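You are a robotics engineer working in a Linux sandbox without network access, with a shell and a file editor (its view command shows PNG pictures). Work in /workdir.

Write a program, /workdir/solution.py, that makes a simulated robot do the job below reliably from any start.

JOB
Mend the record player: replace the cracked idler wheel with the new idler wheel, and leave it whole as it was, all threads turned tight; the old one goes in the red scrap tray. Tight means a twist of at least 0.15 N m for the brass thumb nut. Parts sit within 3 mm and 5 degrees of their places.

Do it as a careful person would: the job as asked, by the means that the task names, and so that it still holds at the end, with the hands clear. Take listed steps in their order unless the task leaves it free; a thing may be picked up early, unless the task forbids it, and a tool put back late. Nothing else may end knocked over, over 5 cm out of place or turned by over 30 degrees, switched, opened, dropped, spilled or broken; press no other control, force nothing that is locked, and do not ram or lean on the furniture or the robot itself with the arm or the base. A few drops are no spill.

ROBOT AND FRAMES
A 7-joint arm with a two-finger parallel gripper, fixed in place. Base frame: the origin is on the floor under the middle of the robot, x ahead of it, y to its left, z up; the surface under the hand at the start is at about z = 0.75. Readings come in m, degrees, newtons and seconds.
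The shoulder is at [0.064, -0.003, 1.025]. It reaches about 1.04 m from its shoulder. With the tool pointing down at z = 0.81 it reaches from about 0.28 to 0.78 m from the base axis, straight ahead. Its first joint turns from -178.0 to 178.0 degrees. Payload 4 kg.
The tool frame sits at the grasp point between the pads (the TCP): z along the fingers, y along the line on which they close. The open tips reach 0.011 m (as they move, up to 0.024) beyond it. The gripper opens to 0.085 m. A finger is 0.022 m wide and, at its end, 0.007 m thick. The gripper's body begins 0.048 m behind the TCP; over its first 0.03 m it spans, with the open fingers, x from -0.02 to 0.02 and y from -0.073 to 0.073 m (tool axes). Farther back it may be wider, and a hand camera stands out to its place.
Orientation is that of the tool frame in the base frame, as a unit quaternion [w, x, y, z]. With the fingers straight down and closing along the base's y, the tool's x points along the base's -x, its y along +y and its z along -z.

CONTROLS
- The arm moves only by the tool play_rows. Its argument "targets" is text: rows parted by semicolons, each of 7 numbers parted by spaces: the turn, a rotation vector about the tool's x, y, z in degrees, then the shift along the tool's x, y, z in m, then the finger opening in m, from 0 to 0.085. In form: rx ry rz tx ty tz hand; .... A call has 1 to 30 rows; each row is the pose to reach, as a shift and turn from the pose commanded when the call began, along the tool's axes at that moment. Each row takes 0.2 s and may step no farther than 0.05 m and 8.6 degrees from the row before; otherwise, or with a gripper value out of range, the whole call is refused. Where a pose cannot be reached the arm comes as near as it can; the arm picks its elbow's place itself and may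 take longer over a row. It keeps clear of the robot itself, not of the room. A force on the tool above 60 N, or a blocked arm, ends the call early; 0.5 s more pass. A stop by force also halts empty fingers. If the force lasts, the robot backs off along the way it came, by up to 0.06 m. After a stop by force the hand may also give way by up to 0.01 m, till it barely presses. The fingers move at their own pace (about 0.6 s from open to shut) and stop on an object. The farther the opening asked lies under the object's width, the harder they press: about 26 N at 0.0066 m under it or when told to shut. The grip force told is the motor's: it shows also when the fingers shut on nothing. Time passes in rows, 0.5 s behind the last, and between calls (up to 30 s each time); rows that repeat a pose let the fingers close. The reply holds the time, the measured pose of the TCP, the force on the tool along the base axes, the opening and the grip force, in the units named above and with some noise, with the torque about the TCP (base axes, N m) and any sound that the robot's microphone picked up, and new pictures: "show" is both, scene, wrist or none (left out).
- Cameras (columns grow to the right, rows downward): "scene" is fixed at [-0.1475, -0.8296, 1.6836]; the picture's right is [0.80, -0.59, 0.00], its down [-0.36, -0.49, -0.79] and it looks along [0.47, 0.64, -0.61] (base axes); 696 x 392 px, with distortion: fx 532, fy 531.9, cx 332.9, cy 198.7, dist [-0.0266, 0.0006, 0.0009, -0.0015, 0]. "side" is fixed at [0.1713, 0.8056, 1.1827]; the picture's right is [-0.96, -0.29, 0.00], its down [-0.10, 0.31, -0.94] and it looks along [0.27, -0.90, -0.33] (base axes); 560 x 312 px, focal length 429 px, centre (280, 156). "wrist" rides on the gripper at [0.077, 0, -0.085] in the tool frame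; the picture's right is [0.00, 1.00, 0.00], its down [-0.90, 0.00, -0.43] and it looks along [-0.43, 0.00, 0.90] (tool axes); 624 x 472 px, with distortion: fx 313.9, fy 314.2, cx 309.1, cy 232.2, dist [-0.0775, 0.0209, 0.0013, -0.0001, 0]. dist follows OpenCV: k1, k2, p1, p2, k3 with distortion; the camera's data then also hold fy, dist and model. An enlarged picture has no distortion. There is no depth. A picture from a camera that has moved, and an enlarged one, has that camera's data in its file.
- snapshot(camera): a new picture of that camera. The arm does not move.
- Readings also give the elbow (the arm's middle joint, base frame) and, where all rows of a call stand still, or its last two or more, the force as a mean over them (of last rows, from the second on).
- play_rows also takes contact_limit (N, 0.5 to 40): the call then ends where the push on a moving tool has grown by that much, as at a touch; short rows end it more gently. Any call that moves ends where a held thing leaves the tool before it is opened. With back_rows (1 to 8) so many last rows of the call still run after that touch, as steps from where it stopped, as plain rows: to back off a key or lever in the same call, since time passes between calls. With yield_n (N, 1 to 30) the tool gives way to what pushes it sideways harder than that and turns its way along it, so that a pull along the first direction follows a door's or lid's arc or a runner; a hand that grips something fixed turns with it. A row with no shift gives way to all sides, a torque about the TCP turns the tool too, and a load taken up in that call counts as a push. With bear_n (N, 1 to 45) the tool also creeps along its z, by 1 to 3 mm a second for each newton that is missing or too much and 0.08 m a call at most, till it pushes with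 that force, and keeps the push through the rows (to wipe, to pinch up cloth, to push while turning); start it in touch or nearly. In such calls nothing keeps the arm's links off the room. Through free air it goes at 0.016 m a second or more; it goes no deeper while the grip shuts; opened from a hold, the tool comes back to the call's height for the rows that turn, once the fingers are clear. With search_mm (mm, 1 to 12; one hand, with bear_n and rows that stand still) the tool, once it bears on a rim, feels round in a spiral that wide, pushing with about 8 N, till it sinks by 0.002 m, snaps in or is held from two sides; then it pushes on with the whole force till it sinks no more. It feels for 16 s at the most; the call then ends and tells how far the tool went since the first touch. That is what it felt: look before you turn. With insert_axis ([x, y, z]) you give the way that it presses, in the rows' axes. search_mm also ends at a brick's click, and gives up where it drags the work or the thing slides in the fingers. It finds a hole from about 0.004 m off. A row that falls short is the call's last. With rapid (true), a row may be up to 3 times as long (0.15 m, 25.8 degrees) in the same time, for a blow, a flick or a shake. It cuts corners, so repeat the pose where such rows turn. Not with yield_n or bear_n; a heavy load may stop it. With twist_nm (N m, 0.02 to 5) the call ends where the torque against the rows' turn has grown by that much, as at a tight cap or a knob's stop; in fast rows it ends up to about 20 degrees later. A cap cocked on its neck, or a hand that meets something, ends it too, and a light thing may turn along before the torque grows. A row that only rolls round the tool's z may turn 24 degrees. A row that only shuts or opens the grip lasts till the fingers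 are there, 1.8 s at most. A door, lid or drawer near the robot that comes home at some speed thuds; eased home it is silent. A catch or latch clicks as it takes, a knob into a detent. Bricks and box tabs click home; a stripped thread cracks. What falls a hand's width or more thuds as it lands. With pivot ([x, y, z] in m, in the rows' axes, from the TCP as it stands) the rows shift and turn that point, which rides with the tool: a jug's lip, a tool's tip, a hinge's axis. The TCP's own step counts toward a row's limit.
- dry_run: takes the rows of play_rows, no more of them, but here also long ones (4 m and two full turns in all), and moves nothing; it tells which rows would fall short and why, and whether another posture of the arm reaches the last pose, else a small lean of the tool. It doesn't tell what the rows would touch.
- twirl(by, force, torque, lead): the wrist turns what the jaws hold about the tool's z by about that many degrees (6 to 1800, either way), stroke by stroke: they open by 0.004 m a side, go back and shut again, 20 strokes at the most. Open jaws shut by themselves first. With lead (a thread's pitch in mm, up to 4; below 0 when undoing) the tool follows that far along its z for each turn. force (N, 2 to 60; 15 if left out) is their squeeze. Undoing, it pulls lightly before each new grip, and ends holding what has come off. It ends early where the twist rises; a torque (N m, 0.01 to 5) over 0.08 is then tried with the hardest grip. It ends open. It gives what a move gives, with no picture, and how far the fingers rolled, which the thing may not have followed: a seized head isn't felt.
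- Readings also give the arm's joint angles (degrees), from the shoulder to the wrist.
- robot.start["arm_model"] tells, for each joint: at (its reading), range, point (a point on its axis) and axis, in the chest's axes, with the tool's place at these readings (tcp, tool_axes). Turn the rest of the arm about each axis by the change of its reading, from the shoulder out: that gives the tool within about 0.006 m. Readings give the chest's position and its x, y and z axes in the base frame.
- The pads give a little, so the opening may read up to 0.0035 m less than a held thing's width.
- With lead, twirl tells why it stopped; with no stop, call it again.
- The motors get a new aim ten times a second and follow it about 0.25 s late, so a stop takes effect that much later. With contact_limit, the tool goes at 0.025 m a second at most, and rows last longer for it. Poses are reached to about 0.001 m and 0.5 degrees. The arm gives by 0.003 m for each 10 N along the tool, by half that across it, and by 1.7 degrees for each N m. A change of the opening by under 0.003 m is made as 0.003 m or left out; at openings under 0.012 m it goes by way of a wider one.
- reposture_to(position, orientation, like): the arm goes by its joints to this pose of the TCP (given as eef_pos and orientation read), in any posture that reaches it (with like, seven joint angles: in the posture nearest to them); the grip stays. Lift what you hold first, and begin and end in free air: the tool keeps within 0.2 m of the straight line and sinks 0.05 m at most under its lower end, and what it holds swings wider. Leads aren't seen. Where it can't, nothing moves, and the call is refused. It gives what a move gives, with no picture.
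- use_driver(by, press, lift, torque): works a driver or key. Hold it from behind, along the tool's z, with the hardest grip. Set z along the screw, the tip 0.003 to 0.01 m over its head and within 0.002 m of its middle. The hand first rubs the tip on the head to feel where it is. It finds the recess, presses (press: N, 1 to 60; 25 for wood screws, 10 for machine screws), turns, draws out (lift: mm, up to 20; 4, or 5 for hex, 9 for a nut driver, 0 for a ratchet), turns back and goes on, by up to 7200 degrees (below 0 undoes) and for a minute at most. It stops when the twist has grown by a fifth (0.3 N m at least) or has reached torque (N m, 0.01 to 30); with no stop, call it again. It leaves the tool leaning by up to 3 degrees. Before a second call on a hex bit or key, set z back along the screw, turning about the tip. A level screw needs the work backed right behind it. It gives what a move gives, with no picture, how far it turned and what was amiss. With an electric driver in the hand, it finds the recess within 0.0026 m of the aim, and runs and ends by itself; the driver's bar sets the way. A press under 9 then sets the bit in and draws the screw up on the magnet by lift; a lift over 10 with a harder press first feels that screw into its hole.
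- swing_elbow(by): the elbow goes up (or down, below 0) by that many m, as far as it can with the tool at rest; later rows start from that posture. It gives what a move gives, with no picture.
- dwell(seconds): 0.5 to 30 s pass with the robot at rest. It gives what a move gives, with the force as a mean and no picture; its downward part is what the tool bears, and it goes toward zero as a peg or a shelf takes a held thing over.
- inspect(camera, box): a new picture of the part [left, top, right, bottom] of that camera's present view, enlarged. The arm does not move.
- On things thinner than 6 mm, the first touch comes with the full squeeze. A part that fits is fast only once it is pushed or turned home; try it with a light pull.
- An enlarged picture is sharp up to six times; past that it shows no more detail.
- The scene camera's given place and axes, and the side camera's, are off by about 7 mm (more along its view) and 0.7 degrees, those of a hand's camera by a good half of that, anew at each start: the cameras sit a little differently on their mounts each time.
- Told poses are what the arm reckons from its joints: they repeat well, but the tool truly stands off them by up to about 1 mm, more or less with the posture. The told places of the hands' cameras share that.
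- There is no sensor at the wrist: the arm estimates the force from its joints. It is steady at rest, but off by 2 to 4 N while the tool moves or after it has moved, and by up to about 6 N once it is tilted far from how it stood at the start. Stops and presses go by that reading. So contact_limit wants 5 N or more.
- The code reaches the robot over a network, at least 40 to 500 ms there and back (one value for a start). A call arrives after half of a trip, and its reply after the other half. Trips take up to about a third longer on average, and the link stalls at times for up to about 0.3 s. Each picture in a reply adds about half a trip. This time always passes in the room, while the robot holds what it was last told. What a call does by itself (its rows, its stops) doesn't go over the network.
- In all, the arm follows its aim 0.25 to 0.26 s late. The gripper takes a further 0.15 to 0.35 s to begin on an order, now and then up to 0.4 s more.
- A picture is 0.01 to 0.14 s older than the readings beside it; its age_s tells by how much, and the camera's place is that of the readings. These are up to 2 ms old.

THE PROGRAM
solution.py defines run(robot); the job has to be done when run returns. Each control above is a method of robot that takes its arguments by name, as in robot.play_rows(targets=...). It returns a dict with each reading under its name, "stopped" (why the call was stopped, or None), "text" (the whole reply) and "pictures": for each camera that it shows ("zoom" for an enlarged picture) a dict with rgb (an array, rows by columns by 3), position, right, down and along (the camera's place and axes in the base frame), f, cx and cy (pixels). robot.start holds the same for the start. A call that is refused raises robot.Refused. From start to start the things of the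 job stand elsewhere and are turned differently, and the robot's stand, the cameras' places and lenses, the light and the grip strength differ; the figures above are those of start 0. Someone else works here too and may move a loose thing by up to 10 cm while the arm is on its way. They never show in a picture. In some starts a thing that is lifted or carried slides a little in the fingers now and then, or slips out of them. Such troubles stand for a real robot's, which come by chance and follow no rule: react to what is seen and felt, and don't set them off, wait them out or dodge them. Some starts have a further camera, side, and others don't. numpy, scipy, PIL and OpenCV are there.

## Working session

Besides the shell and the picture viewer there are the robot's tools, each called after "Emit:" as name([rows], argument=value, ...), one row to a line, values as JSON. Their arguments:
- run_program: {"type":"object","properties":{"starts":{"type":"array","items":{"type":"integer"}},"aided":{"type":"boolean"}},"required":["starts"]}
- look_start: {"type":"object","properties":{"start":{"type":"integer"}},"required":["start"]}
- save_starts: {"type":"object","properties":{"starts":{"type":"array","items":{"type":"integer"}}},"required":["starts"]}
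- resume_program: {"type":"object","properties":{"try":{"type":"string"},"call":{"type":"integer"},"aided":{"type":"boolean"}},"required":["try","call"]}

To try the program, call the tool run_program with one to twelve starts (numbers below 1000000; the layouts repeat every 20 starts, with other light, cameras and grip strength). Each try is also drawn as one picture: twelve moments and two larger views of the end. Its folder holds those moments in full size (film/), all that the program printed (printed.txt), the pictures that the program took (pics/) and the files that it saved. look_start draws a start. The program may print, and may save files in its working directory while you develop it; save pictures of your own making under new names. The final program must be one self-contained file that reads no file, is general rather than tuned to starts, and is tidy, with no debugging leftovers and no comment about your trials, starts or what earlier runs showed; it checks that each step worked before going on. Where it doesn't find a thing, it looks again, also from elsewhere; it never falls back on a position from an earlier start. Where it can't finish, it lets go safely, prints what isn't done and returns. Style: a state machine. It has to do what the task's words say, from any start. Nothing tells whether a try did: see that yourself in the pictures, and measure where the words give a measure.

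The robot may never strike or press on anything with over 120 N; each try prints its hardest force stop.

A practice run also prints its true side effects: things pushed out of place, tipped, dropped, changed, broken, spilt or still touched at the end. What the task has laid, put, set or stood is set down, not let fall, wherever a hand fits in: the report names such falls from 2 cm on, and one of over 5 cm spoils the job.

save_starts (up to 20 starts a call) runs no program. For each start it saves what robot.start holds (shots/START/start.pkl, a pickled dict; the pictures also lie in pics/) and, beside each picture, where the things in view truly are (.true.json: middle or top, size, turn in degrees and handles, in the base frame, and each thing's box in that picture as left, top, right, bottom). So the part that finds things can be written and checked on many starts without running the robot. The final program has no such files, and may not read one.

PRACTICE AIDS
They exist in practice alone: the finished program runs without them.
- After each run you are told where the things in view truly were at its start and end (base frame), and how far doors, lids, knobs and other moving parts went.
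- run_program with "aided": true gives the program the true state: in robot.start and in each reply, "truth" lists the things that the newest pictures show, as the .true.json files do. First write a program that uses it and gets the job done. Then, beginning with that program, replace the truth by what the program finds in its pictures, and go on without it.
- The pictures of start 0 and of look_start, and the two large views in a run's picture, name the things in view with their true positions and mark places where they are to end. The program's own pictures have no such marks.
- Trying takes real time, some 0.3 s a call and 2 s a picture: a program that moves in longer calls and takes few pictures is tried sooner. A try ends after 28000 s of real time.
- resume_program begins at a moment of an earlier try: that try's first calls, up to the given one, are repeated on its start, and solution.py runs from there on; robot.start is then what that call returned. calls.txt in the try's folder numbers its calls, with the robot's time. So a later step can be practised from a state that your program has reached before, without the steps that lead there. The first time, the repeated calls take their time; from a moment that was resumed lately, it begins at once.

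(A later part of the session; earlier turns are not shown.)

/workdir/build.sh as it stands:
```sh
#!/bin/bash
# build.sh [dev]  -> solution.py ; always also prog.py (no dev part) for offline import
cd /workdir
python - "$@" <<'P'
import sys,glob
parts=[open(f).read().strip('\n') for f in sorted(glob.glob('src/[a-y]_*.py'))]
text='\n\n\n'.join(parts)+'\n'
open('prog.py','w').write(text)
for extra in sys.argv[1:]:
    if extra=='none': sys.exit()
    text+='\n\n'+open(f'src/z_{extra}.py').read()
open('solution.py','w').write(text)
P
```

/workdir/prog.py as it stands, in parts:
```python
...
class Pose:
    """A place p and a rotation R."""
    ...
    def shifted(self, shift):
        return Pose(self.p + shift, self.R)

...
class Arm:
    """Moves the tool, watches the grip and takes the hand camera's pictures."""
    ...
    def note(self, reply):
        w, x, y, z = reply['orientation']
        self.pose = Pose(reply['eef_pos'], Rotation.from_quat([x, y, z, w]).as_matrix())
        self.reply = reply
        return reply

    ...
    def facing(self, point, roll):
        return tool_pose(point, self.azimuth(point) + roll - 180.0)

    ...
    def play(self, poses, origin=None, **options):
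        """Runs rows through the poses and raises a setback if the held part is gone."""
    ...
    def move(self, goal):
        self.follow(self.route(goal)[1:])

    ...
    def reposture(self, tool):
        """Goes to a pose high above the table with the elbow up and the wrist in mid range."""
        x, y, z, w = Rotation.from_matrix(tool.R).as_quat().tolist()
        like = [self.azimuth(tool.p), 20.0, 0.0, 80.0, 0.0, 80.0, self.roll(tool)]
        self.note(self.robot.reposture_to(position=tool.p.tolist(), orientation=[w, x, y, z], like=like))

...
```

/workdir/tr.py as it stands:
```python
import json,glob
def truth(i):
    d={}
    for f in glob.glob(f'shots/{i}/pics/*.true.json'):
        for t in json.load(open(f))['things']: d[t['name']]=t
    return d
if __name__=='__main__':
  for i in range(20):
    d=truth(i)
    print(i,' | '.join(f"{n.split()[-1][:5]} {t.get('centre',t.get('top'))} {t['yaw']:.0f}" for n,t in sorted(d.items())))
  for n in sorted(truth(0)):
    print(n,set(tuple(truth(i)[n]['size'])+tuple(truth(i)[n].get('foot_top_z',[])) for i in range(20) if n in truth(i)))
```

```bash
cd /workdir && cat src/e_worker.py
```

```text
# ---------------------------------------------------------------------------------------------
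# Looking for parts and handling them
# ---------------------------------------------------------------------------------------------

LOOKOUT_HEIGHT = 0.32
HOVER = 0.026
MAX_TWIRLS = 8
ROUND_THE_PLAYER = [(x, y) for y in (0.10, -0.10, 0.30) for x in (-0.22, 0.32, 0.05, -0.44, 0.54)]
TILTS = [turn(level_ray(way), angle) for angle in (18, 34) for way in range(0, 360, 45)]


class Worker:
    """Finds, takes, carries and fits parts, and checks each of these."""

    def __init__(self, arm, bench):
        self.arm, self.bench = arm, bench
        self.hold = None
        self.missed_grips = Counter()

    def travel(self, goal):
        """Goes over what is in the way: level with an empty hand, and low with a part."""
        arm = self.arm
        route = arm.route(goal)
        opening = arm.held.width if arm.held else arm.opening
        safe = np.array([self.bench.safe_height(pose, opening, arm.held, self.hold) for pose in route])
        safe = np.minimum(np.maximum.accumulate(safe), np.maximum.accumulate(safe[::-1])[::-1])
        safe = np.maximum(safe, (min if arm.held else max)(arm.pose.p[2], goal.p[2]))
        if apart(arm.pose.p, goal.p) > 0.002 or len(route) > 4:
            route = [arm.within_reach(Pose((*pose.p[:2], z), pose.R)) for pose, z in zip(route, safe)]
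            arm.follow(route)
        arm.move(goal)

    def look_down_on(self, point):
        """Goes where the camera overlooks the table round a point, above all that stands there."""
        arm = self.arm
        if not arm.held:
            arm.opening = FULL_OPENING
        height = self.bench.table + LOOKOUT_HEIGHT
        out = np.clip(apart(point, arm.shoulder) + 0.03, 0.33, 0.68)
        place = arm.shoulder + out * level_ray(arm.azimuth(point))
        arm.rise_to(height)
        arm.move(arm.within_reach(arm.facing((*place[:2], height), 0)))

    def lookouts(self, first=None):
        """Overlooks one point of the table after another, by their distance from a first one."""
        points = [self.bench.on_player(xy, -DECK_HEIGHT).p for xy in ROUND_THE_PLAYER]
        if first is not None:
            points = [np.array([*first[:2], self.bench.table])] + sorted(points, key=lambda p: apart(p, first))
        for point in points:
            self.look_down_on(point)
            yield point

    def pick_out(self, view, part, point, reach):
        """Finds a part in a picture from above and makes sure of it in an enlarged one."""
        bench = self.bench
        levels = [Pose((*point[:2], bench.table + part.height + z)) for z in (0.01, DECK_HEIGHT + 0.01)]
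        for turns in ([np.eye(3)], TILTS):
            planes = [Pose(level.p, R) for level in levels for R in turns]
            for guess in bench.recognise(view, part, planes, reach, 12)[:3]:
                enlarged = self.arm.zoom(guess.p, part.radius + 0.015)
                for pose in bench.recognise(enlarged, part, [guess], 0.005, 2):
                    bench.places[part] = pose
                    return True
        return False

    def search(self, part):
        """Looks for a part, first under the hand and then all round the player."""
        for point in self.lookouts(self.arm.pose.p):
            if self.pick_out(self.arm.zoom(point + 0.03 * UP, part.radius + 0.12), part, point, 0.17):
                return
        raise Setback(f'the {part.name} is nowhere to be seen')

    def search_tray(self, near):
        for point in self.lookouts(near):
            self.bench.tray = find_tray(self.arm.look(), point, 0.3)
            if self.bench.tray:
                return
        raise Setback('the scrap tray is nowhere to be seen')

    def track_player(self):
        """Corrects the player's pose from where the hand is; finds it anew if it has been moved."""
        bench, rings = self.bench, self.bench.landmarks()
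        match = fit_rings(self.arm.look(), rings, bench.player, TURNED, 0.003)
        if match.support > 0.35:
            bench.move_player(Pose((*match.pose.p[:2], bench.player.p[2]), match.pose.R))
            return
        for _ in self.lookouts(bench.player.p):
            player = find_player(self.arm.look(), rings, bench.player.p, 0.15)
            if player:
                bench.move_player(player)
                break
        raise Setback('the player did not show where it had been')

    def stance(self, part, pose, holds):
        """The tool's pose for one of these holds on a part that leaves the fingers most room."""
        arm = self.arm
        liked = (0, 50, -50, 90)[self.missed_grips[part] % 4]
        upright = tip_over(pose.axis) if pose.tilt > 3 else np.eye(3)
        options = []
        for rank, hold in enumerate(holds):
            for roll in range(-150, 151, 10):
                tool = Pose(pose.p, upright @ turn(UP, arm.azimuth(pose.p) + roll)) @ hold
                merit = self.bench.room(tool, part) - 0.00003 * abs(roll - liked) - 0.0005 * rank
                options.append((merit - (not arm.reaches(tool.shifted(2 * HOVER * UP))), tool))
        return arm.within_reach(max(options, key=lambda option: option[0])[1])

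    def grip_pose(self, part):
        holds = [usual_hold(part, lean) for lean in range(part.lean, 25, 4)]
        return self.stance(part, self.bench.places[part], holds)

    def look_at(self, part):
        """Measures a part that is expected under the hand, and tells whether it is there."""
        bench = self.bench
        guess = bench.places.pop(part)
        view = self.arm.zoom(guess.p, part.radius + 0.012)
        for pose in bench.recognise(view, part, [guess], 0.01, 3):
            bench.places[part] = pose
            return True
        return False

    def hover_over(self, part):
        """Brings the open hand over a part, wherever that is by now."""
        places = self.bench.places
        for _ in range(5):
            if part not in places:
                self.search(part)
            expected = places[part]
            self.arm.opening = part.opening
            self.travel(self.grip_pose(part).shifted(HOVER * expected.axis))
            if self.bench.height_on_pin(part) is not None:
                self.track_player()
            if self.look_at(part) and apart(places[part].p, expected.p) < 0.004:
                return
        raise Setback(f'the {part.name} does not show from close by')

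    def straddle(self, part):
        """Lowers the open fingers round a part."""
        self.hover_over(part)
        arm, axis, grip = self.arm, self.bench.places[part].axis, self.grip_pose(part)
        arm.settle(grip.shifted(HOVER * axis))
        arm.feel(grip.p - arm.pose.p)
        if np.linalg.norm(arm.pose.p - grip.p) > 0.003:
            self.missed_grips[part] += 1
            raise Setback(f'the fingers met something beside the {part.name}')

    def lift(self, part):
        """Draws a gripped part off its pin or its support."""
        bench, arm = self.bench, self.arm
        height = bench.height_on_pin(part)
        pose = bench.places.pop(part)
        facing = bearing(tip_over(pose.axis).T @ arm.pose.R[:, 0])
        self.hold = Pose(pose.p, tip_over(pose.axis) @ turn(UP, facing)).inverse() @ arm.pose
        arm.held, arm.opening = part, 0.0
        way = CLEARANCE + (0.0 if height is None else bench.pin_length(part) - height)
        if arm.shift(way * UP, contact_limit=30):
            raise Setback(f'the {part.name} is stuck')

    def turn_nut(self, direction, **options):
        """Turns the straddled nut some way, and withdraws unless it has come off in the fingers."""
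        arm = self.arm
        stopped = arm.twirl(by=1800 * direction, lead=1000 * THREAD_PITCH * direction, **options)
        if direction < 0 and arm.grips(NUT):
            self.bench.places[NUT] = arm.pose @ usual_hold(NUT, 0).inverse()
            self.lift(NUT)
        else:
            arm.shift(HOVER * UP)
        arm.raise_elbow()
        return stopped

    def take(self, part):
        """Ends with the part held clear of its place; the nut is unscrewed if it is on the spindle."""
        arm = self.arm
        for _ in range(MAX_TWIRLS):
            if arm.held is part:
                return
            self.straddle(part)
            if part is NUT and self.bench.height_on_pin(NUT) is not None:
                self.turn_nut(-1, force=25)
                continue
            arm.set_opening(0.0)
            if not arm.grips(part):
                self.missed_grips[part] += 1
                arm.set_opening(part.opening)
                raise Setback(f'the fingers did not close on the {part.name}')
            self.lift(part)
        raise Setback(f'the {part.name} has not come off')

    def held_pose(self):
        return self.arm.pose @ self.hold.inverse()

    def check_hold(self):
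        """Measures how the part lies in the fingers, in which it may have slid or tipped."""
        arm, part, expected = self.arm, self.arm.held, self.held_pose()
        view = arm.zoom(expected.p, part.radius + 0.012)
        planes = [expected @ Pose((0, 0, 0), turn((0, 1, 0), tilt)) for tilt in (0, -15, 15)]
        guesses = [expected] + likely_poses(view, part.rings[0], planes, 0.012, 3)
        matches = [fit_rings(view, part.rings, guess, IN_THE_HAND) for guess in guesses]
        free = max(matches, key=lambda match: match.support + 0.05 * (match is matches[0]))
        best = plainest_fit(view, part, free, [(expected, UNMOVED)])
        if best.support < 0.35:
            raise Setback(f'the {part.name} does not show between the fingers')
        self.hold = best.pose.inverse() @ arm.pose

    def bring_over(self, target, height, watch=lambda: None):
        """Holds the part level over target(), which watch() may correct once the hand is there."""
        arm, part = self.arm, self.arm.held
        self.travel(arm.within_reach(self.stance(part, target(), [self.hold]).shifted(height * UP)))
        for _ in range(3):
            watch()
            self.check_hold()
            held = self.held_pose()
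            level = Pose(target().p + height * UP, tip_over(held.axis).T @ held.R)
            arm.settle(arm.within_reach(level @ self.hold))
            if apart(held.p, level.p) < 0.003 and held.tilt < 4:
                return

    def let_go(self):
        """Takes the push off the part, opens the fingers and draws them up."""
        arm, part = self.arm, self.arm.held
        arm.ease_off()
        self.bench.places[part] = Pose(self.held_pose().p)
        arm.held = None
        arm.set_opening(part.opening)
        arm.shift(HOVER * UP)

    def set_down(self, target, watch=lambda: None):
        """Sets the held part down by touch and looks that it lies there."""
        part = self.arm.held
        self.bring_over(target, 0.015 if self.bench.over_player(target().p) else 0.055, watch)
        way = self.held_pose().p[2] - target().p[2]
        if not self.arm.feel(-(way + 0.006) * UP, expected=way - 0.002):
            raise Setback(f'nothing was felt under the {part.name}')
        if self.held_pose().p[2] - target().p[2] > 0.005:
            raise Setback(f'the {part.name} met something on its way down')
        self.let_go()
        if not self.look_at(part):
            raise Setback(f'the {part.name} does not lie where it was set down')

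    def set_aside(self, part):
        self.take(part)
        self.set_down(lambda: self.bench.rest(part))

    def slide_on(self, part, short=0.0):
        """Lowers a part onto its pin until it stands no more than short above its seat."""
        arm, bench = self.arm, self.bench
        self.take(part)
        self.bring_over(lambda: bench.seat(part), bench.pin_length(part) + CLEARANCE,
                        (lambda: None) if part is PLATTER else self.track_player)

        def left():
            return self.held_pose().p[2] - bench.seat(part).p[2] - short

        arm.feel(-(left() + 0.004) * UP, expected=left() - 0.0015)
        if left() > 0.003:
            arm.press(9, search_mm=4)
            arm.feel(-(left() + 0.004) * UP, expected=left() - 0.0015)
        if not -0.004 - short < left() < 0.003:
            raise Setback(f'the {part.name} did not go onto its pin')

    def leave_seated(self):
        part = self.arm.held
        self.let_go()
        if not (self.look_at(part) and self.bench.is_seated(part)):
            raise Setback(f'the {part.name} does not sit in its place')
```

```bash
cd /workdir && cat src/f_job.py src/z_dev.py; cat off.py sh.py lg.sh
```

```text
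# ---------------------------------------------------------------------------------------------
# The state machine
# ---------------------------------------------------------------------------------------------

class State(Enum):
    FIND_PLAYER = 'find the record player'
    CALIBRATE = 'calibrate the hand camera'
    SURVEY = 'find the new wheel, the scrap tray and room for the platter'
    REMOVE_NUT = 'take off the thumb nut'
    REMOVE_PLATTER = 'take off the platter'
    REMOVE_CAP = 'take off the keeper cap'
    SCRAP_OLD_WHEEL = 'put the cracked wheel in the scrap tray'
    FIT_NEW_WHEEL = 'fit the new wheel'
    FIT_CAP = 'press the keeper cap on'
    FIT_PLATTER = 'put the platter back'
    FIT_NUT = 'put the thumb nut on the spindle'
    TIGHTEN_NUT = 'turn the thumb nut tight'
    DONE = 'done'


# After a setback a state is tried again, but for these, which go back.
FALLBACKS = {State.CALIBRATE: State.FIND_PLAYER, State.TIGHTEN_NUT: State.FIT_NUT}
MAX_SETBACKS = 6


class Repair:
    """Each state is a method that checks its own result and returns the next state."""

    def __init__(self, robot):
        self.robot = robot
        self.arm, self.bench = Arm(robot), Bench()
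        self.worker = Worker(self.arm, self.bench)

    def run(self):
        state, setbacks = State.FIND_PLAYER, Counter()
        while state is not State.DONE and setbacks[state] < MAX_SETBACKS:
            try:
                state = getattr(self, state.name.lower())()
            except (Setback, self.robot.Refused) as setback:
                print(f'Could not {state.value}: {setback}')
                setbacks[state] += 1
                self.attempt(self.recover, setbacks[state] % 2 == 0)
                if setbacks[state] < MAX_SETBACKS:
                    state = FALLBACKS.get(state, state)
        self.attempt(self.empty_the_hand)
        self.attempt(self.arm.rise_to, ROUGH_TABLE + LOOKOUT_HEIGHT)
        left = list(State)[list(State).index(state):-1]
        print('Not done: ' + '; '.join(s.value for s in left) if left else 'The record player is mended.')

    def attempt(self, action, *arguments):
        try:
            action(*arguments)
        except (Setback, self.robot.Refused) as setback:
            print(f'While recovering: {setback}')

    def recover(self, regrip):
        """Draws the hand up; a part that is still held may be set aside to be gripped anew."""
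        arm = self.arm
        if not arm.held and arm.opening < 0.03:
            arm.set_opening(0.03)
        arm.rise_to(arm.pose.p[2] + 0.03)
        if arm.held and regrip:
            self.worker.set_aside(arm.held)

    def empty_the_hand(self):
        """Sets a held part aside or, failing that, down on whatever is under it."""
        if self.arm.held:
            self.attempt(self.worker.set_aside, self.arm.held)
        if self.arm.held:
            self.arm.feel((self.bench.table - self.arm.pose.p[2]) * UP)
            self.worker.let_go()

    def find_player(self):
        arm, bench = self.arm, self.bench
        rings = [ring._replace(top=ring.top + SEATS[PLATTER][2], bottom=ring.bottom + SEATS[PLATTER][2])
                 for ring in PLATTER.rings]
        deck, height = (ROUGH_TABLE + DECK_HEIGHT) * UP, ROUGH_TABLE + 0.37
        arm.opening = FULL_OPENING
        arm.rise_to(height)
        points = [0.5 * level_ray(angle) for angle in (20, 60, -20, 100, -60)]
        for camera in [name for name in ('side', 'scene') if name in self.robot.start['pictures']]:
            picture = self.robot.snapshot(camera=camera)['pictures'][camera]
            player = find_player(View(picture, told_camera(picture)), rings, deck, 0.8)
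            if player:
                points.insert(0, player.p)
        for point in points:
            arm.reposture(arm.within_reach(arm.facing((*point[:2], height), 0)))
            view = arm.look()
            bench.player = find_player(view, rings, (*point[:2], deck[2]), 0.3)
            if bench.player:
                bench.grey = table_grey(view, bench.player)
                return State.CALIBRATE
        raise Setback('no camera shows it')

    def calibrate(self):
        """Pictures of the platter from several sides fix the camera's mount, a touch its height."""
        arm, bench = self.arm, self.bench
        spindle = bench.on_player(SPINDLE, SPINDLE_TOP).p
        across = level_ray(arm.azimuth(spindle) + 90)
        views = []
        for side, height, roll in ((0, 0.20, 0), (0.04, 0.08, 75), (-0.04, 0.08, -75), (0, 0.05, 0)):
            arm.move(arm.facing(spindle + side * across + height * UP, roll))
            views.append(arm.look())
        mount, platter, error = calibrate(views, arm.mount, bench.seat(PLATTER))
        if error > 0.0004:
            raise Setback('the pictures of the platter disagree')
        spindle = platter.p + (SPINDLE_TOP - SEATS[PLATTER][2]) * UP
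        arm.set_opening(0.0)
        arm.settle(arm.facing(spindle + (tip_reach(0.0) + 0.015) * UP, 0))
        if not arm.feel(-0.03 * UP):
            raise Setback('the spindle was not felt')
        correction = arm.pose.p[2] - tip_reach(0.0) - spindle[2]
        arm.shift(0.02 * UP)
        arm.mount = mount.shifted(-correction * UP)
        origin = spindle + (correction - SPINDLE_TOP) * UP
        views[0].camera = views[0].tool @ arm.mount
        bench.player = player_frame(views[0], origin).pose
        bench.places = {part: bench.seat(part) for part in (OLD_WHEEL, CAP, PLATTER, NUT)}
        return State.SURVEY

    def survey(self):
        arm, bench = self.arm, self.bench
        step = 0.004
        grid = level_grid(bench.on_player(BODY_MIDDLE, -DECK_HEIGHT).p, 0.55, step)
        out = np.linalg.norm((grid - arm.shoulder)[..., :2], axis=2)
        bare = np.zeros(out.shape, bool)
        for point in self.worker.lookouts():
            view = arm.look()
            bench.tray = bench.tray or find_tray(view, point, 0.3)
            if NEW_WHEEL not in bench.places:
                self.worker.pick_out(view, NEW_WHEEL, point, 0.25)
            bare |= bare_table(view, grid, bench.grey)
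            room = step * cv2.distanceTransform(bare.astype(np.uint8), cv2.DIST_L2, 5)
            spots = grid[(room > PLATTER.radius + 0.02) & (out > 0.3) & (out < 0.66)]
            if len(spots) and bench.tray and NEW_WHEEL in bench.places:
                nearest = min(spots, key=lambda spot: apart(spot, bench.player.p))
                bench.platter_rest = Pose(nearest + PLATTER.height * UP)
                return State.REMOVE_NUT
        raise Setback('not all of them show')

    def remove_nut(self):
        self.worker.set_aside(NUT)
        return State.REMOVE_PLATTER

    def remove_platter(self):
        self.worker.set_aside(PLATTER)
        return State.REMOVE_CAP

    def remove_cap(self):
        self.worker.set_aside(CAP)
        return State.SCRAP_OLD_WHEEL

    def scrap_old_wheel(self):
        bench, worker = self.bench, self.worker

        def watch_tray():
            if not tray_is_at(self.arm.look(), bench.tray):
                worker.search_tray(bench.tray.p)
                raise Setback('the tray did not show where it had been')

        if not self.arm.held and OLD_WHEEL not in bench.places:
            worker.search(OLD_WHEEL)
        if not bench.in_tray(OLD_WHEEL):
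            worker.take(OLD_WHEEL)
            worker.set_down(lambda: bench.tray.shifted(OLD_WHEEL.height * UP), watch_tray)
        worker.search_tray(bench.tray.p)
        if not bench.in_tray(OLD_WHEEL):
            raise Setback('it does not lie in the tray')
        return State.FIT_NEW_WHEEL

    def fit_new_wheel(self):
        self.worker.slide_on(NEW_WHEEL)
        self.worker.leave_seated()
        return State.FIT_CAP

    def fit_cap(self):
        self.worker.slide_on(CAP, short=0.002)
        self.arm.press(CAP_PUSH)
        self.worker.leave_seated()
        return State.FIT_PLATTER

    def fit_platter(self):
        self.worker.slide_on(PLATTER)
        self.worker.leave_seated()
        return State.FIT_NUT

    def fit_nut(self):
        self.worker.slide_on(NUT, short=THREAD_LENGTH)
        self.worker.let_go()
        return State.TIGHTEN_NUT

    def tighten_nut(self):
        bench, worker = self.bench, self.worker
        for _ in range(MAX_TWIRLS):
            worker.straddle(NUT)
            if bench.height_on_pin(NUT) is None:
                raise Setback('it is not on the spindle')
            if 'torque' in worker.turn_nut(1, force=15, torque=TIGHTENING_TWIST):
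                worker.hover_over(NUT)
                if bench.is_seated(NUT):
                    return State.DONE
                break
        raise Setback('it has not come down on the platter')


def run(robot):
    Repair(robot).run()
# ---- development wrapper (not part of the final program) ----
import pickle, sys, time, traceback
_run = run
_NAMES = {NUT: 'brass thumb nut', CAP: 'keeper cap', PLATTER: 'record platter', OLD_WHEEL: 'cracked', NEW_WHEEL: 'new idler'}
_D = dict(n=0, t=0.0, views=[], truth=[], job=None, log=None)
def _mm(x): return '[' + ' '.join('%.1f' % (1000 * a) for a in x) + ']'
def _log(*a):
    print('%3d %6.1f' % (_D['n'], _D['t']), *a, file=_D['log']); _D['log'].flush()
def _true(part):
    for t in _D['truth']:
        if _NAMES[part] in t['name'] and 'centre' in t: return np.array(t['centre']) + part.height / 2 * UP, t['tilt']
    return None, None
def _stack():
    f, out = sys._getframe(2), []
    while f and f.f_code.co_name != 'run':
        if not f.f_code.co_name.startswith(('_', '<')): out.append(f.f_code.co_name)
        f = f.f_back
    return '.'.join(out[::-1])
class _Proxy:
    def __init__(s, robot): s.r, s.start, s.Refused = robot, robot.start, robot.Refused
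    def __getattr__(s, name):
        def _call(**kw):
            try: r = getattr(s.r, name)(**kw)
            except s.Refused as e:
                _log('REFUSED', name, e, kw); raise
            _D['n'] += 1; _D['t'] = r.get('t', _D['t'])
            if r.get('pictures'): _D['truth'] = r.get('truth') or []
            if 'eef_pos' in r:
                extra = [l for l in r['text'].split('\n') if l.split(':')[0] not in ('t', 'eef_pos', 'orientation', 'ft_force', 'wrist_torque', 'finger_gap', 'grip_force', 'joint angles', 'elbow', 'chest position', 'chest axes', 'mean force') and not l.startswith(('joints allow', 'stopped'))]
                opts = {k: v for k, v in kw.items() if k not in ('targets', 'position', 'orientation', 'like', 'insert_axis')}
                _log(_stack(), kw.get('targets', '').count(';') + 1, opts or '', _mm(r['eef_pos']), 'F', r['ft_force'], 'g', r['finger_gap'], r['grip_force'], 'q', [round(a) for a in r['joint angles']], r['stopped'] or '', extra or '')
            return r
        return _call
def _patch(cls, name):
    def deco(fn):
        old = getattr(cls, name)
        def _new(self, *a, **k): return fn(old, self, *a, **k)
        setattr(cls, name, _new)
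    return deco
@_patch(Arm, 'view')
def _view(old, self, picture):
    v = old(self, picture); j = _D['job']; b = j.bench; P = lambda p: None if p is None else (p.p, p.R)
    _D['views'].append(dict(n=_D['n'], tag=_stack(), pic={k: x for k, x in picture.items() if k != 'rgb'}, camera=P(v.camera), tool=P(v.tool), truth=_D['truth'],
                            player=P(b.player), tray=P(b.tray), grey=b.grey, places={k.name: P(x) for k, x in b.places.items()}, held=self.held and self.held.name, hold=P(j.worker.hold), mount=P(self.mount)))
    return v
@_patch(Bench, 'measure')
def _measure(old, self, view, part, guess):
    m = old(self, view, part, guess); _D['last'] = getattr(_D.get('last'), 'copy', list)() + [round(m.support, 2)]; return m
@_patch(Worker, 'look_at')
def _look_at(old, self, part):
    before = self.bench.places[part].p; _D['last'] = []; ok = old(self, part); t, tilt = _true(part); p = self.bench.places.get(part)
    _log('  LOOK', part.name, ok, _D['last'], *(('moved', _mm(p.p - before), 'tilt %.1f' % p.tilt, 'pin', self.bench.height_on_pin(part) and round(1000 * self.bench.height_on_pin(part), 1)) if ok else ()), *(('| err', _mm((p.p if ok else before) - t), 'tilt', tilt) if t is not None else ()))
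    return ok
@_patch(Worker, 'pick_out')
def _pick_out(old, self, view, part, point, reach):
    ok = old(self, view, part, point, reach); t, tilt = _true(part); p = self.bench.places.get(part)
    _log('  PICK', part.name, ok, p and _mm(p.p), p and round(p.tilt), *(('| true', _mm(t), tilt) if t is not None else ()))
    return ok
@_patch(Worker, 'check_hold')
def _check_hold(old, self):
    before = self.held_pose(); part = self.arm.held
    try: old(self)
    finally:
        p = self.held_pose(); t, tilt = _true(part); R = self.arm.pose.R
        _log('  HOLD', part.name, 'slid(tool)', _mm((p.p - before.p) @ R), 'tilt %.1f' % p.tilt, *(('| err(tool)', _mm((p.p - t) @ R), 'tilt', tilt) if t is not None else ()))
@_patch(Worker, 'track_player')
def _track(old, self):
    before = self.bench.player
    try: old(self)
    finally:
        p = self.bench.player; v = _D['views'][-1]
        _log('  TRACK', _mm(p.p - before.p), 'yaw %.2f' % bearing(p.R[:, 0]), 'support', round(_D['fit'].support, 2))
_fit = fit_rings
def fit_rings(*a, **k):
    _D['fit'] = m = _fit(*a, **k); return m
for _s in list(State)[:-1]:
    def _state(old, self, _s=_s):
        _log('STATE', _s.name)
        try: nxt = old(self)
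        except Exception as e:
            _log('SETBACK', e); print('[call %d t %.0f]' % (_D['n'], _D['t']), end=' '); raise
        b = self.bench
        if _s is State.CALIBRATE: _log('  player', _mm(b.player.p), bearing(b.player.R[:, 0]), 'mount', _mm((self.arm.told_mount.inverse() @ self.arm.mount).p))
        if _s is State.SURVEY: _log('  tray', _mm(b.tray.p), bearing(b.tray.R[:, 0]), 'rest', _mm(b.player.inward(b.platter_rest.p)))
        return nxt
    _patch(Repair, _s.name.lower())(_state)
def run(robot):
    _D['log'] = open('log.txt', 'w'); t0 = time.time()
    _D['job'] = job = Repair(_Proxy(robot))
    try:
        job.run()
        if '_after' in globals(): _after(job)
    except Exception: print(traceback.format_exc()[-900:])
    finally:
        pickle.dump(_D['views'], open('views.pkl', 'wb')); print('calls', _D['n'], 'sim %.0f real %.0f' % (_D['t'], time.time() - t0))
from prog import *
import pickle,time
from tr import truth
class Fake:
    def __init__(s,i): s.start=pickle.load(open(f'shots/{i}/start.pkl','rb'))
def load(arm,f):
    d=pickle.load(open(f+'.pkl','rb')); arm.note(d['r']); v=arm.view(d['pic']); v.truth={t['name']:t for t in d['truth'] or []}; return v
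def draw(v,rings,pose,im=None,col=(0,255,0)):
    im=v.rgb[:,:,::-1].astype(np.uint8).copy() if im is None else im
    for r in rings:
        mid=np.array([r.x,r.y,0]); facing=RING_RAYS@(pose.inward(v.camera.p)-mid)>r.radius
        pts=mid+r.radius*RING_RAYS+np.where(facing,r.bottom,r.top)[:,None]*UP
        for u in v.project(pose.outward(pts)): cv2.circle(im,(int(u[0]*16),int(u[1]*16)),14,col,-1,cv2.LINE_AA,4)
    return im
def sheet(ims,cols=3,name='v/a.png'):
    W=min(624,1872//cols); H=W*472//624
    ims=[cv2.resize(i,(W,H),interpolation=cv2.INTER_AREA) for i in ims]
    while len(ims)%cols: ims.append(np.zeros((H,W,3),np.uint8))
    cv2.imwrite(name,np.vstack([np.hstack(ims[i:i+cols]) for i in range(0,len(ims),cols)]))
def mm(x): return np.round(np.asarray(x)*1000,1).tolist()
def setup(i):
    arm=Arm(Fake(i)); mp,mR,pp,pR,g=pickle.load(open(f'cal_{i}.pkl','rb')); arm.mount=Pose(mp,mR); b=Bench(); b.player=Pose(pp,pR); b.grey=g; return arm,b
def tp(v,name,h):
    for n,t in v.truth.items():
        if name in n and 'centre' in t: return Pose(np.array(t['centre'])+h/2*UP)
import glob,os
PARTS={p.name:p for p in (NUT,CAP,PLATTER,OLD_WHEEL,NEW_WHEEL)}
NAMES={NUT:'brass thumb nut',CAP:'keeper cap',PLATTER:'record platter',OLD_WHEEL:'cracked',NEW_WHEEL:'new idler'}
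class Run:
    def __init__(s,d):
        s.d=d='runs/'+d; s.meta=pickle.load(open(d+'/views.pkl','rb'))
        fs=sorted([f for f in glob.glob(d+'/pics/*.png') if f.endswith(('wrist.png','zoom.png')) and not os.path.basename(f).startswith('000')],key=lambda f:int(os.path.basename(f).split('_')[0]))
        assert len(fs)>=len(s.meta),(len(fs),len(s.meta)); fs=fs[len(fs)-len(s.meta):]
        for m,f in zip(s.meta,fs): m['file']=f
        s.by={m['n']:m for m in s.meta}
    def get(s,n):
        m=s.by[n]; P=lambda x: None if x is None else Pose(*x)
        v=View(dict(m['pic'],rgb=cv2.imread(m['file'])[:,:,::-1]),P(m['camera']),P(m['tool'])); v.truth={t['name']:t for t in m['truth']}; v.m=m
        b=Bench(); b.player=P(m['player']); b.tray=P(m['tray']); b.grey=m['grey']; b.places={PARTS[k]:P(x) for k,x in m['places'].items()}; v.hold=P(m['hold']); v.held=PARTS.get(m['held'])
        return v,b
def label(im,t):
    cv2.putText(im,str(t),(5,24),0,0.8,(0,255,0),2); return im
from off import *
import sys
ims=[]
for a in sys.argv[2:]:
    if 'start' in a: r=Run(a); d=a
    else: ims.append(label(r.get(int(a))[0].rgb[:,:,::-1].astype(np.uint8).copy(),d[-7:]+' '+a))
sheet(ims,int(sys.argv[1]))
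#!/bin/bash
# lg.sh DIR FROM TO : log lines for calls in range, shortened
awk -v a=$2 -v b=$3 '$1>=a && $1<=b' runs/$1/log.txt | sed -e 's/the force on the tool changed by as much as was asked.*/CONTACT/' -e "s/'contact_limit': /cl/" -e 's/ q \[[^]]*\]//' -e 's/hover_over\.//; s/take\.straddle\./str./; s/\.follow\.play//; s/\.shift\.play//; s/remove_[a-z]*\.//; s/fit_[a-z_]*\.//; s/scrap_old_wheel\.//' | cut -c1-${4:-190}
```

View /workdir/start0/pics/000_scene.png

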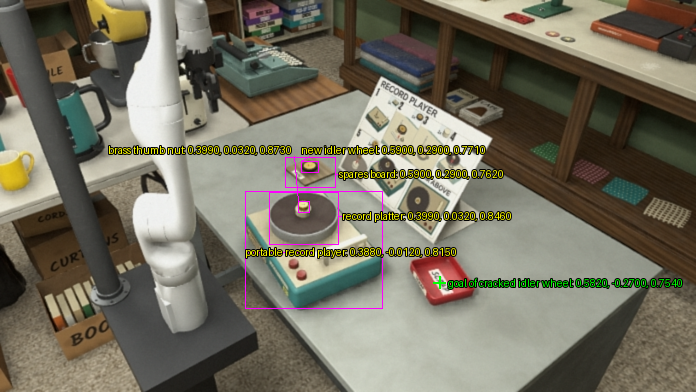

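```bash
cd /workdir && ls runs/011_start15 runs/011_start0; nproc; free -g; ./lg.sh 011_start15 0 135 170
```

```text
runs/011_start0:
calls.txt
film
film.png
log.txt
pics
printed.txt
solution.py
views.pkl

runs/011_start15:
calls.txt
film
film.png
log.txt
pics
printed.txt
solution.py
views.pkl
2
               total        used        free      shared  buff/cache   available
Mem:               3           0           3           0           0           3
Swap:              0           0           0
  0    0.0 STATE FIND_PLAYER
  3    6.6 find_player.reposture 1  [315.8 433.7 1120.1] F [-2.0, 1.0, -0.5] g 0.0851 0.0  
  4    6.6 STATE CALIBRATE
  5    8.3 calibrate.move 3  [330.2 433.4 1080.0] F [-1.6, -0.9, 0.2] g 0.0851 0.0  
  7   11.7 calibrate.move 12  [296.7 455.0 960.2] F [-1.9, -0.7, 0.4] g 0.0851 0.0  
  9   17.1 calibrate.move 22  [363.8 411.8 959.6] F [-1.8, -0.9, 0.1] g 0.0851 0.0  
 10   18.0 calibrate.move 1  [364.0 411.8 959.6] F [-1.9, -1.0, 0.1] g 0.0851 0.0  
 12   21.4 calibrate.move 12  [330.8 432.8 930.2] F [-3.8, 0.8, 2.9] g 0.0851 0.0  
 14   24.2 calibrate.set_opening.play 1  [330.8 432.9 930.4] F [-3.7, 0.8, 3.0] g 0.0 35.8  
 15   25.3 calibrate.settle.move 2  [322.2 430.4 921.6] F [0.4, -0.4, 2.0] g 0.0 36.0  
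 16   26.4 calibrate.settle.move 2  [322.6 429.4 922.5] F [0.1, -1.2, 1.6] g 0.0 36.3  
 17   27.5 calibrate.settle.move 2  [322.4 429.6 921.7] F [0.5, -1.1, 1.5] g 0.0 36.4  
 18   29.4 calibrate.feel 2 {cl6.0} [322.2 428.6 903.7] F [-1.6, -1.2, 2.6] g 0.0 35.8 stopped in row 2: CONTACT
 19   30.3 calibrate.feel 1  [322.2 428.5 903.7] F [-1.9, -1.8, 5.5] g 0.0 35.0  
 20   31.2 calibrate.feel 1  [322.1 428.5 903.7] F [-1.6, -0.9, 2.0] g 0.0 36.7  
 21   32.3 calibrate 2  [322.1 429.2 924.3] F [-2.1, -2.2, 1.8] g 0.0 36.4  
 21   32.3   player [322.3 429.5 819.5] -37.99999999999999 mount [-4.6 5.0 6.3]
 21   32.3 STATE SURVEY
 22   34.2 survey.lookouts.look_down_on.rise_to.move 6  [321.8 429.3 1069.3] F [-2.2, 0.3, 1.9] g 0.0851 0.0  
 23   37.1 survey.lookouts.look_down_on.move 10  [213.6 661.9 1070.4] F [-0.3, -1.1, 1.2] g 0.0851 0.0  
 25   37.1   PICK new idler wheel True [389.3 657.7 774.2] 1 | true [389.0 658.0 775.5] 0
 26   42.8 survey.lookouts.look_down_on.move 20  [657.8 323.0 1071.8] F [-1.8, -2.7, 1.2] g 0.0851 0.0  
 27   42.8   tray [749.0 229.7 753.5] 107.81888961791994 rest [-244.8 23.9 -28.0]
 27   42.8 STATE REMOVE_NUT
 28   47.6 set_aside.str.travel 15  [321.8 428.6 1071.9] F [-1.3, 0.7, 0.8] g 0.0426 0.0  
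 29   49.7 set_aside.str.travel.move 7  [322.9 430.1 918.6] F [-2.6, -2.0, 2.0] g 0.0426 0.1  
 30   49.7   TRACK [-0.1 0.2 0.0] yaw -38.00 support 0.8
 31   49.7   LOOK thumb nut True [np.float64(0.91), np.float64(0.09)] moved [0.1 -0.0 -0.5] tilt 0.0 pin -0.5 | err [0.3 0.6 -1.1] tilt 0
 32   51.7 set_aside.str.settle.move 2  [322.0 430.1 918.1] F [-2.6, -1.7, 1.6] g 0.0426 0.1  
 33   52.8 set_aside.str.settle.move 2  [322.2 428.8 918.3] F [-2.0, -1.8, 1.0] g 0.0426 0.0  
 34   53.9 set_aside.str.settle.move 2  [322.1 429.9 917.3] F [-2.0, -2.2, 1.5] g 0.0426 0.0  
 35   55.6 set_aside.str.feel 2 {cl6.0} [322.1 429.6 892.1] F [-1.0, -0.1, 0.3] g 0.0426 0.1  
 36  132.8 set_aside.take.turn_nut.twirl 1 {'by': -1800, 'lead': -1.0, 'force': 25} [322.9 429.2 896.2] F [-2.2, -0.8, 1.3] g 0.0384 0.0  ['fingers rolled: -920.0', 'stro
 37  133.9 set_aside.take.turn_nut 2  [323.1 429.1 922.4] F [-3.1, -1.0, -0.6] g 0.0384 0.0  
 38  135.4 set_aside.take.turn_nut.raise_elbow 1 {'by': 0.3} [322.6 429.2 922.3] F [-2.6, -0.4, 0.5] g 0.0384 0.0  ['out of reach, approached as far as the arm can: row 1
 39  140.6 set_aside.str.travel 22  [322.9 429.6 922.2] F [-2.4, 0.3, 0.9] g 0.0426 0.1  
 40  142.7 set_aside.str.travel 7  [322.7 429.4 922.4] F [-1.9, 0.6, 0.9] g 0.0426 0.1  
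 41  143.8 set_aside.str.travel.move 2  [322.0 429.5 917.8] F [-2.3, 2.0, 0.1] g 0.0426 0.1  
 42  143.8   TRACK [0.2 -0.2 0.0] yaw -38.00 support 0.78
 43  143.8   LOOK thumb nut True [np.float64(0.92), np.float64(0.06)] moved [-0.0 0.0 2.8] tilt 0.0 pin 2.3 | err [0.5 0.4 -1.2] tilt 0
 44  145.7 set_aside.str.settle.move 2  [322.7 430.0 920.8] F [-2.2, 0.9, 0.6] g 0.0426 0.1  
 45  146.8 set_aside.str.settle.move 2  [323.0 429.1 920.6] F [-2.4, 0.4, 0.1] g 0.0426 0.2  
 46  147.9 set_aside.str.settle.move 2  [321.7 429.0 920.8] F [-2.0, 0.2, 0.1] g 0.0426 0.1  
 47  149.6 set_aside.str.feel 2 {cl6.0} [323.2 429.5 895.0] F [-0.3, -0.7, 0.1] g 0.0426 0.1  
 48  227.2 set_aside.take.turn_nut.twirl 1 {'by': -1800, 'lead': -1.0, 'force': 25} [322.4 429.3 898.6] F [-2.5, 0.0, 1.0] g 0.038 0.0  ['fingers rolled: -920.0', 'stroke
 49  228.3 set_aside.take.turn_nut 2  [322.2 429.1 925.4] F [-1.4, 0.6, 0.9] g 0.038 0.1  
 50  229.7 set_aside.take.turn_nut.raise_elbow 1 {'by': 0.3} [322.0 429.5 924.8] F [-0.7, 1.0, 2.0] g 0.038 0.1  ['out of reach, approached as far as the arm can: row 1']
 51  235.0 set_aside.str.travel 22  [322.7 429.2 924.9] F [-2.8, 0.0, 0.1] g 0.0422 0.1  
 52  237.1 set_aside.str.travel 7  [322.5 429.4 924.9] F [-0.5, -1.1, 0.2] g 0.0422 0.0  
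 53  238.2 set_aside.str.travel.move 2  [322.8 429.6 920.8] F [-0.8, -0.7, 0.9] g 0.0422 0.0  
 54  238.2   TRACK [-0.2 0.1 0.0] yaw -38.00 support 0.76
 55  238.2   LOOK thumb nut True [np.float64(0.86), np.float64(0.05)] moved [0.0 -0.0 2.4] tilt 0.0 pin 4.7 | err [0.3 0.6 -0.8] tilt 0
 56  240.2 set_aside.str.settle.move 2  [322.8 429.1 923.2] F [-1.4, 0.0, 0.2] g 0.0422 0.2  
 57  241.2 set_aside.str.settle.move 2  [322.4 430.1 923.6] F [-1.3, -0.5, 0.1] g 0.0422 0.1  
 58  242.3 set_aside.str.settle.move 2  [321.7 429.0 922.8] F [-2.8, -0.5, 0.5] g 0.0422 0.1  
 59  244.1 set_aside.str.feel 2 {cl6.0} [322.2 429.6 896.4] F [-3.3, -0.9, 2.3] g 0.0422 0.1  
 60  270.9 set_aside.take.turn_nut.twirl 1 {'by': -1800, 'lead': -1.0, 'force': 25} [322.0 428.2 903.6] F [-1.5, 1.1, -0.4] g 0.0258 44.9 it has come off its thread and i
 61  272.2 set_aside.take.turn_nut.lift 1 {cl30} [322.1 428.0 917.8] F [-0.5, 0.6, 0.0] g 0.0258 44.8  
 62  273.5 set_aside.take.turn_nut.raise_elbow 1 {'by': 0.3} [321.8 428.2 917.7] F [-1.7, -0.5, -1.5] g 0.0258 44.9  ['out of reach, approached as far as the arm can: row
 63  278.6 set_aside.set_down.bring_over.travel 22  [384.9 412.3 902.0] F [-2.4, -0.7, -0.1] g 0.0258 44.7  
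 64  282.9 set_aside.set_down.bring_over.travel 17  [433.5 399.6 901.5] F [-1.2, -1.7, -1.1] g 0.0258 44.7  
 65  284.4 set_aside.set_down.bring_over.travel.move 4  [434.0 399.7 860.9] F [-1.7, -0.7, 0.7] g 0.0258 44.3  
 66  284.4   HOLD thumb nut slid(tool) [-0.0 -0.2 -0.0] tilt 0.3 | err(tool) [1.1 -0.1 0.1] tilt 1
 67  286.0 set_aside.set_down.bring_over.settle.move 2  [433.6 399.7 859.2] F [-1.2, -1.3, 1.8] g 0.0258 44.7  
 68  287.1 set_aside.set_down.bring_over.settle.move 2  [433.7 399.8 861.8] F [-1.3, -1.0, 1.2] g 0.0258 44.8  
 69  288.2 set_aside.set_down.bring_over.settle.move 2  [433.0 399.7 860.3] F [-1.8, 0.0, 1.3] g 0.0258 44.8  
 70  289.8 set_aside.set_down.feel 2 {cl6.0} [433.1 399.5 845.6] F [-2.4, -1.8, 3.7] g 0.0258 44.9 stopped in row 2: CONTACT
 71  291.1 set_aside.set_down.let_go.set_opening.play 1  [433.1 399.6 845.6] F [-2.1, -1.3, 3.1] g 0.0414 0.0  
 72  292.2 set_aside.set_down.let_go 2  [433.0 399.2 871.7] F [-2.0, -0.2, 0.8] g 0.0414 0.0  
 73  292.2   LOOK thumb nut True [np.float64(0.75), np.float64(0.12)] moved [-0.5 0.2 -0.1] tilt 0.0 pin None | err [0.7 -0.1 -0.5] tilt 0
 73  292.2 STATE REMOVE_PLATTER
 74  295.9 set_aside.str.travel 12  [322.4 429.9 903.2] F [0.1, 1.4, 0.8] g 0.0578 0.1  
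 75  297.0 set_aside.str.travel.move 2  [322.5 429.8 903.1] F [0.1, 1.5, 0.8] g 0.0578 0.1  
 76  297.0   TRACK [0.2 -0.0 0.0] yaw -38.00 support 0.91
 77  297.0   LOOK platter True [np.float64(0.91), np.float64(0.09), np.float64(0.08)] moved [-0.0 0.1 -0.3] tilt 0.2 pin -0.3 | err [-0.6 0.6 -0.8] tilt 0
 78  299.6 set_aside.str.feel 2 {cl6.0} [322.5 429.8 877.5] F [-0.5, -1.5, 1.5] g 0.0578 0.1  
 79  301.6 set_aside.take.set_opening.play 1  [322.5 429.6 877.6] F [0.5, -3.2, 0.6] g 0.0376 45.0  
 80  305.0 set_aside.take.lift 4 {cl30} [321.9 429.9 944.9] F [0.5, -0.9, -2.4] g 0.0376 44.9  
 81  310.1 set_aside.set_down.bring_over.travel 22  [143.8 597.7 858.8] F [-2.3, 1.5, -0.8] g 0.0376 44.4  
 82  311.1 set_aside.set_down.bring_over.travel 1  [143.9 597.6 859.0] F [-2.3, 1.5, -0.5] g 0.0376 45.2  
 83  312.1 set_aside.set_down.bring_over.travel.move 2  [143.8 599.3 857.3] F [-2.2, 1.0, -0.6] g 0.0376 44.4  
 84  312.1   HOLD platter slid(tool) [0.1 -0.2 -0.0] tilt 0.1 | err(tool) [0.4 -0.5 1.1] tilt 0
 85  313.6 set_aside.set_down.bring_over.settle.move 2  [144.8 598.7 858.4] F [-2.6, 0.7, -1.3] g 0.0376 44.6  
 86  314.7 set_aside.set_down.bring_over.settle.move 2  [143.7 599.5 858.0] F [-3.0, 0.5, -1.1] g 0.0376 45.0  
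 87  315.8 set_aside.set_down.bring_over.settle.move 2  [144.9 598.5 857.6] F [-2.5, 0.2, -1.0] g 0.0376 45.0  
 88  319.1 set_aside.set_down.feel 4 {cl6.0} [145.2 598.8 802.7] F [-1.2, -0.4, 0.4] g 0.0376 45.2 stopped in row 4: CONTACT
 89  320.4 set_aside.set_down.let_go.set_opening.play 1  [145.3 599.0 803.0] F [-1.0, -0.2, 2.7] g 0.0581 0.1  
 90  321.5 set_aside.set_down.let_go 2  [145.0 598.8 828.4] F [-2.5, 0.1, -1.6] g 0.0581 0.0  
 91  321.5   LOOK platter True [np.float64(0.92), np.float64(0.07)] moved [0.3 0.3 0.0] tilt 0.2 pin None | err [0.2 0.3 -0.7] tilt 0
 91  321.5 STATE REMOVE_CAP
 92  325.7 set_aside.str.travel 15  [324.4 374.5 887.8] F [-2.4, -1.3, 1.7] g 0.0338 0.1  
 93  326.8 set_aside.str.travel.move 2  [324.2 374.7 887.7] F [-2.7, -1.1, 1.8] g 0.0338 0.0  
 94  326.8   TRACK [0.0 -0.0 0.0] yaw -37.97 support 0.79
 95  326.8   LOOK keeper cap True [np.float64(0.91), np.float64(0.23), np.float64(0.27)] moved [0.0 -0.0 -0.2] tilt 0.0 pin -0.2 | err [0.0 0.4 -0.7] tilt 0
 96  328.6 set_aside.str.settle.move 2  [324.1 374.6 886.3] F [-2.3, -1.3, 1.8] g 0.0338 0.1  
 97  329.7 set_aside.str.settle.move 2  [324.1 374.6 887.7] F [-2.0, -2.0, 2.2] g 0.0338 0.1  
 98  330.8 set_aside.str.settle.move 2  [323.9 374.2 886.5] F [-2.0, -1.6, 1.7] g 0.0338 0.0  
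 99  332.5 set_aside.str.feel 2 {cl6.0} [323.7 374.2 861.2] F [-1.1, -1.7, -0.4] g 0.0338 0.1  
100  333.8 set_aside.take.set_opening.play 1  [323.6 374.1 861.5] F [-2.3, -1.2, -0.1] g 0.016 44.7  
101  335.4 set_aside.take.lift 2 {cl30} [323.5 373.4 882.3] F [-1.4, -2.6, -0.9] g 0.016 44.4  ['heard: pop']
102  337.5 set_aside.set_down.bring_over.travel 7  [384.4 350.4 867.0] F [-2.1, 0.8, 0.2] g 0.016 45.0  
103  338.6 set_aside.set_down.bring_over.travel.move 2  [383.4 349.0 862.1] F [-2.5, 1.5, -0.1] g 0.016 44.8  
104  338.6   HOLD keeper cap slid(tool) [0.0 -0.2 -0.0] tilt 0.0 | err(tool) [0.1 -0.5 1.1] tilt 0
105  340.0 set_aside.set_down.bring_over.settle.move 2  [384.6 349.2 862.0] F [-2.2, 1.7, 0.0] g 0.016 44.5  
106  341.1 set_aside.set_down.bring_over.settle.move 2  [384.5 349.2 862.1] F [-2.2, 1.6, 0.0] g 0.016 44.6  
107  342.2 set_aside.set_down.bring_over.settle.move 2  [383.7 349.0 862.0] F [-2.0, 1.4, -0.3] g 0.016 44.0  
108  343.9 set_aside.set_down.feel 2 {cl6.0} [383.7 348.9 846.2] F [-3.8, -1.0, 2.2] g 0.016 44.7 stopped in row 2: CONTACT
109  345.2 set_aside.set_down.let_go.set_opening.play 1  [383.7 348.9 846.1] F [-3.7, -0.8, 1.3] g 0.0334 0.0  
110  346.3 set_aside.set_down.let_go 2  [383.7 348.8 872.6] F [-3.7, 1.1, -0.4] g 0.0338 0.1  
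111  346.3   LOOK keeper cap True [np.float64(0.96), np.float64(0.26)] moved [0.3 0.3 0.6] tilt 0.0 pin None | err [0.3 0.5 -0.3] tilt 0
111  346.3 STATE SCRAP_OLD_WHEEL
112  348.4 str.travel 5  [321.7 372.2 874.6] F [-0.4, 1.2, 1.2] g 0.0661 0.1  
113  349.4 str.travel.move 2  [322.8 372.1 874.2] F [-0.8, 1.5, 1.6] g 0.0661 0.1  
114  349.4   TRACK [-0.1 0.1 0.0] yaw -38.06 support 0.77
115  349.4   LOOK cracked idler wheel True [np.float64(0.9)] moved [0.2 -0.0 -0.8] tilt 0.8 pin -0.8 | err [0.1 0.5 -1.0] tilt 0
116  351.9 str.feel 2 {cl6.0} [322.7 372.1 847.9] F [-1.4, -0.5, 2.7] g 0.0661 0.1  
117  353.6 take.set_opening.play 1  [322.6 372.0 847.8] F [-1.5, -0.5, 3.0] g 0.0502 44.2  
118  355.6 take.lift 2 {cl30} [322.5 371.6 879.5] F [-0.3, -1.7, -0.8] g 0.0502 44.8  
119  360.7 set_down.bring_over.travel 22  [570.6 289.0 831.8] F [-2.0, 1.0, 1.5] g 0.0498 43.6  
120  364.0 set_down.bring_over.travel 13  [746.2 229.7 831.2] F [-1.4, -0.2, 1.5] g 0.0498 43.9  
121  365.1 set_down.bring_over.travel.move 2  [746.2 228.8 832.6] F [-1.6, -0.7, 1.1] g 0.0498 43.7  
123  365.1   HOLD cracked idler wheel slid(tool) [-0.1 0.1 0.3] tilt 1.1 | err(tool) [0.1 -0.7 1.5] tilt 1
124  366.8 set_down.bring_over.settle.move 2  [745.9 228.7 831.9] F [-1.5, -0.9, 1.5] g 0.0498 43.4  
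125  370.2 set_down.feel 4 {cl6.0} [746.6 229.2 777.0] F [-2.2, -0.2, 3.7] g 0.0498 43.4 stopped in row 4: CONTACT
126  371.5 set_down.let_go.set_opening.play 1  [746.6 229.2 776.8] F [-2.0, 0.2, 3.2] g 0.0665 0.2  
127  372.6 set_down.let_go 2  [746.2 229.1 802.7] F [-0.2, 1.1, 1.7] g 0.0665 0.0  
128  372.6   LOOK cracked idler wheel True [np.float64(0.82), np.float64(0.15), np.float64(0.19)] moved [0.8 0.5 -0.2] tilt 1.8 pin None | err [1.5 0.7 -0.2] tilt 0
129  375.8 search_tray.lookouts.look_down_on.rise_to.move 10  [745.7 228.2 1070.4] F [-1.2, -0.1, 1.2] g 0.0851 0.2  
130  377.1 search_tray.lookouts.look_down_on.move 3  [705.6 215.2 1068.7] F [-3.3, 0.0, 0.5] g 0.0851 0.1  
131  377.1 STATE FIT_NEW_WHEEL
132  382.9 slide_on.str.travel 22  [386.7 656.1 1070.5] F [-0.9, 0.1, 0.9] g 0.0665 0.0  
133  385.6 slide_on.str.travel.move 10  [387.4 653.3 814.0] F [-1.8, 0.7, 1.3] g 0.0665 0.1  
134  385.6   LOOK new idler wheel True [np.float64(0.99)] moved [-0.4 0.0 0.6] tilt 0.0 pin None | err [-0.1 -0.2 -0.8] tilt 0
135  387.1 slide_on.str.settle.move 2  [387.9 655.8 815.2] F [-3.4, -0.6, 1.2] g 0.0665 0.0  
```

```bash
cd /workdir && cat > src/z_exp.py <<'E'
def run(robot):
    arm = Arm(robot)
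    arm.reposture(arm.facing(np.array([0.42, 0.25, 1.05]), 0))
    arm.move(arm.facing(np.array([0.42, 0.25, 1.06]), 0))
    cmd = Pose(arm.pose.p, arm.pose.R)
    def go(d, hold=0, **o):
        nonlocal cmd
        new = cmd.shifted(np.array(d) / 1000)
        arm.play([new] * (1 + hold), cmd, **o); cmd = new
        print(d, hold, o or '', np.round(1000 * (arm.pose.p - cmd.p), 1).tolist(), np.round(Rotation.from_matrix(arm.pose.R @ cmd.R.T).as_rotvec(degrees=True), 2).tolist())
    for k in range(3): go([0, 0, 0])
    for k in range(3): go([0, 0, -20]); go([0, 0, 20])
    for k in range(2): go([0, 0, -20], 4); go([0, 0, 20], 4)
    for k in range(3): go([0, 0, -20], contact_limit=6); go([0, 0, 20])
    for k in range(6): go([0, 0, -2], contact_limit=6)
    for k in range(6): go([0.3, 0, 0])
    for k in range(4): go([0, 1, 0])
    for k in range(2): go([20, 20, 0]); go([-20, -20, 0])
    for k in range(2):
        arm.note(robot.dwell(seconds=1)); print('dwell', np.round(1000 * (arm.pose.p - cmd.p), 1).tolist())
E
./build.sh exp
```

```text
(no output)
```

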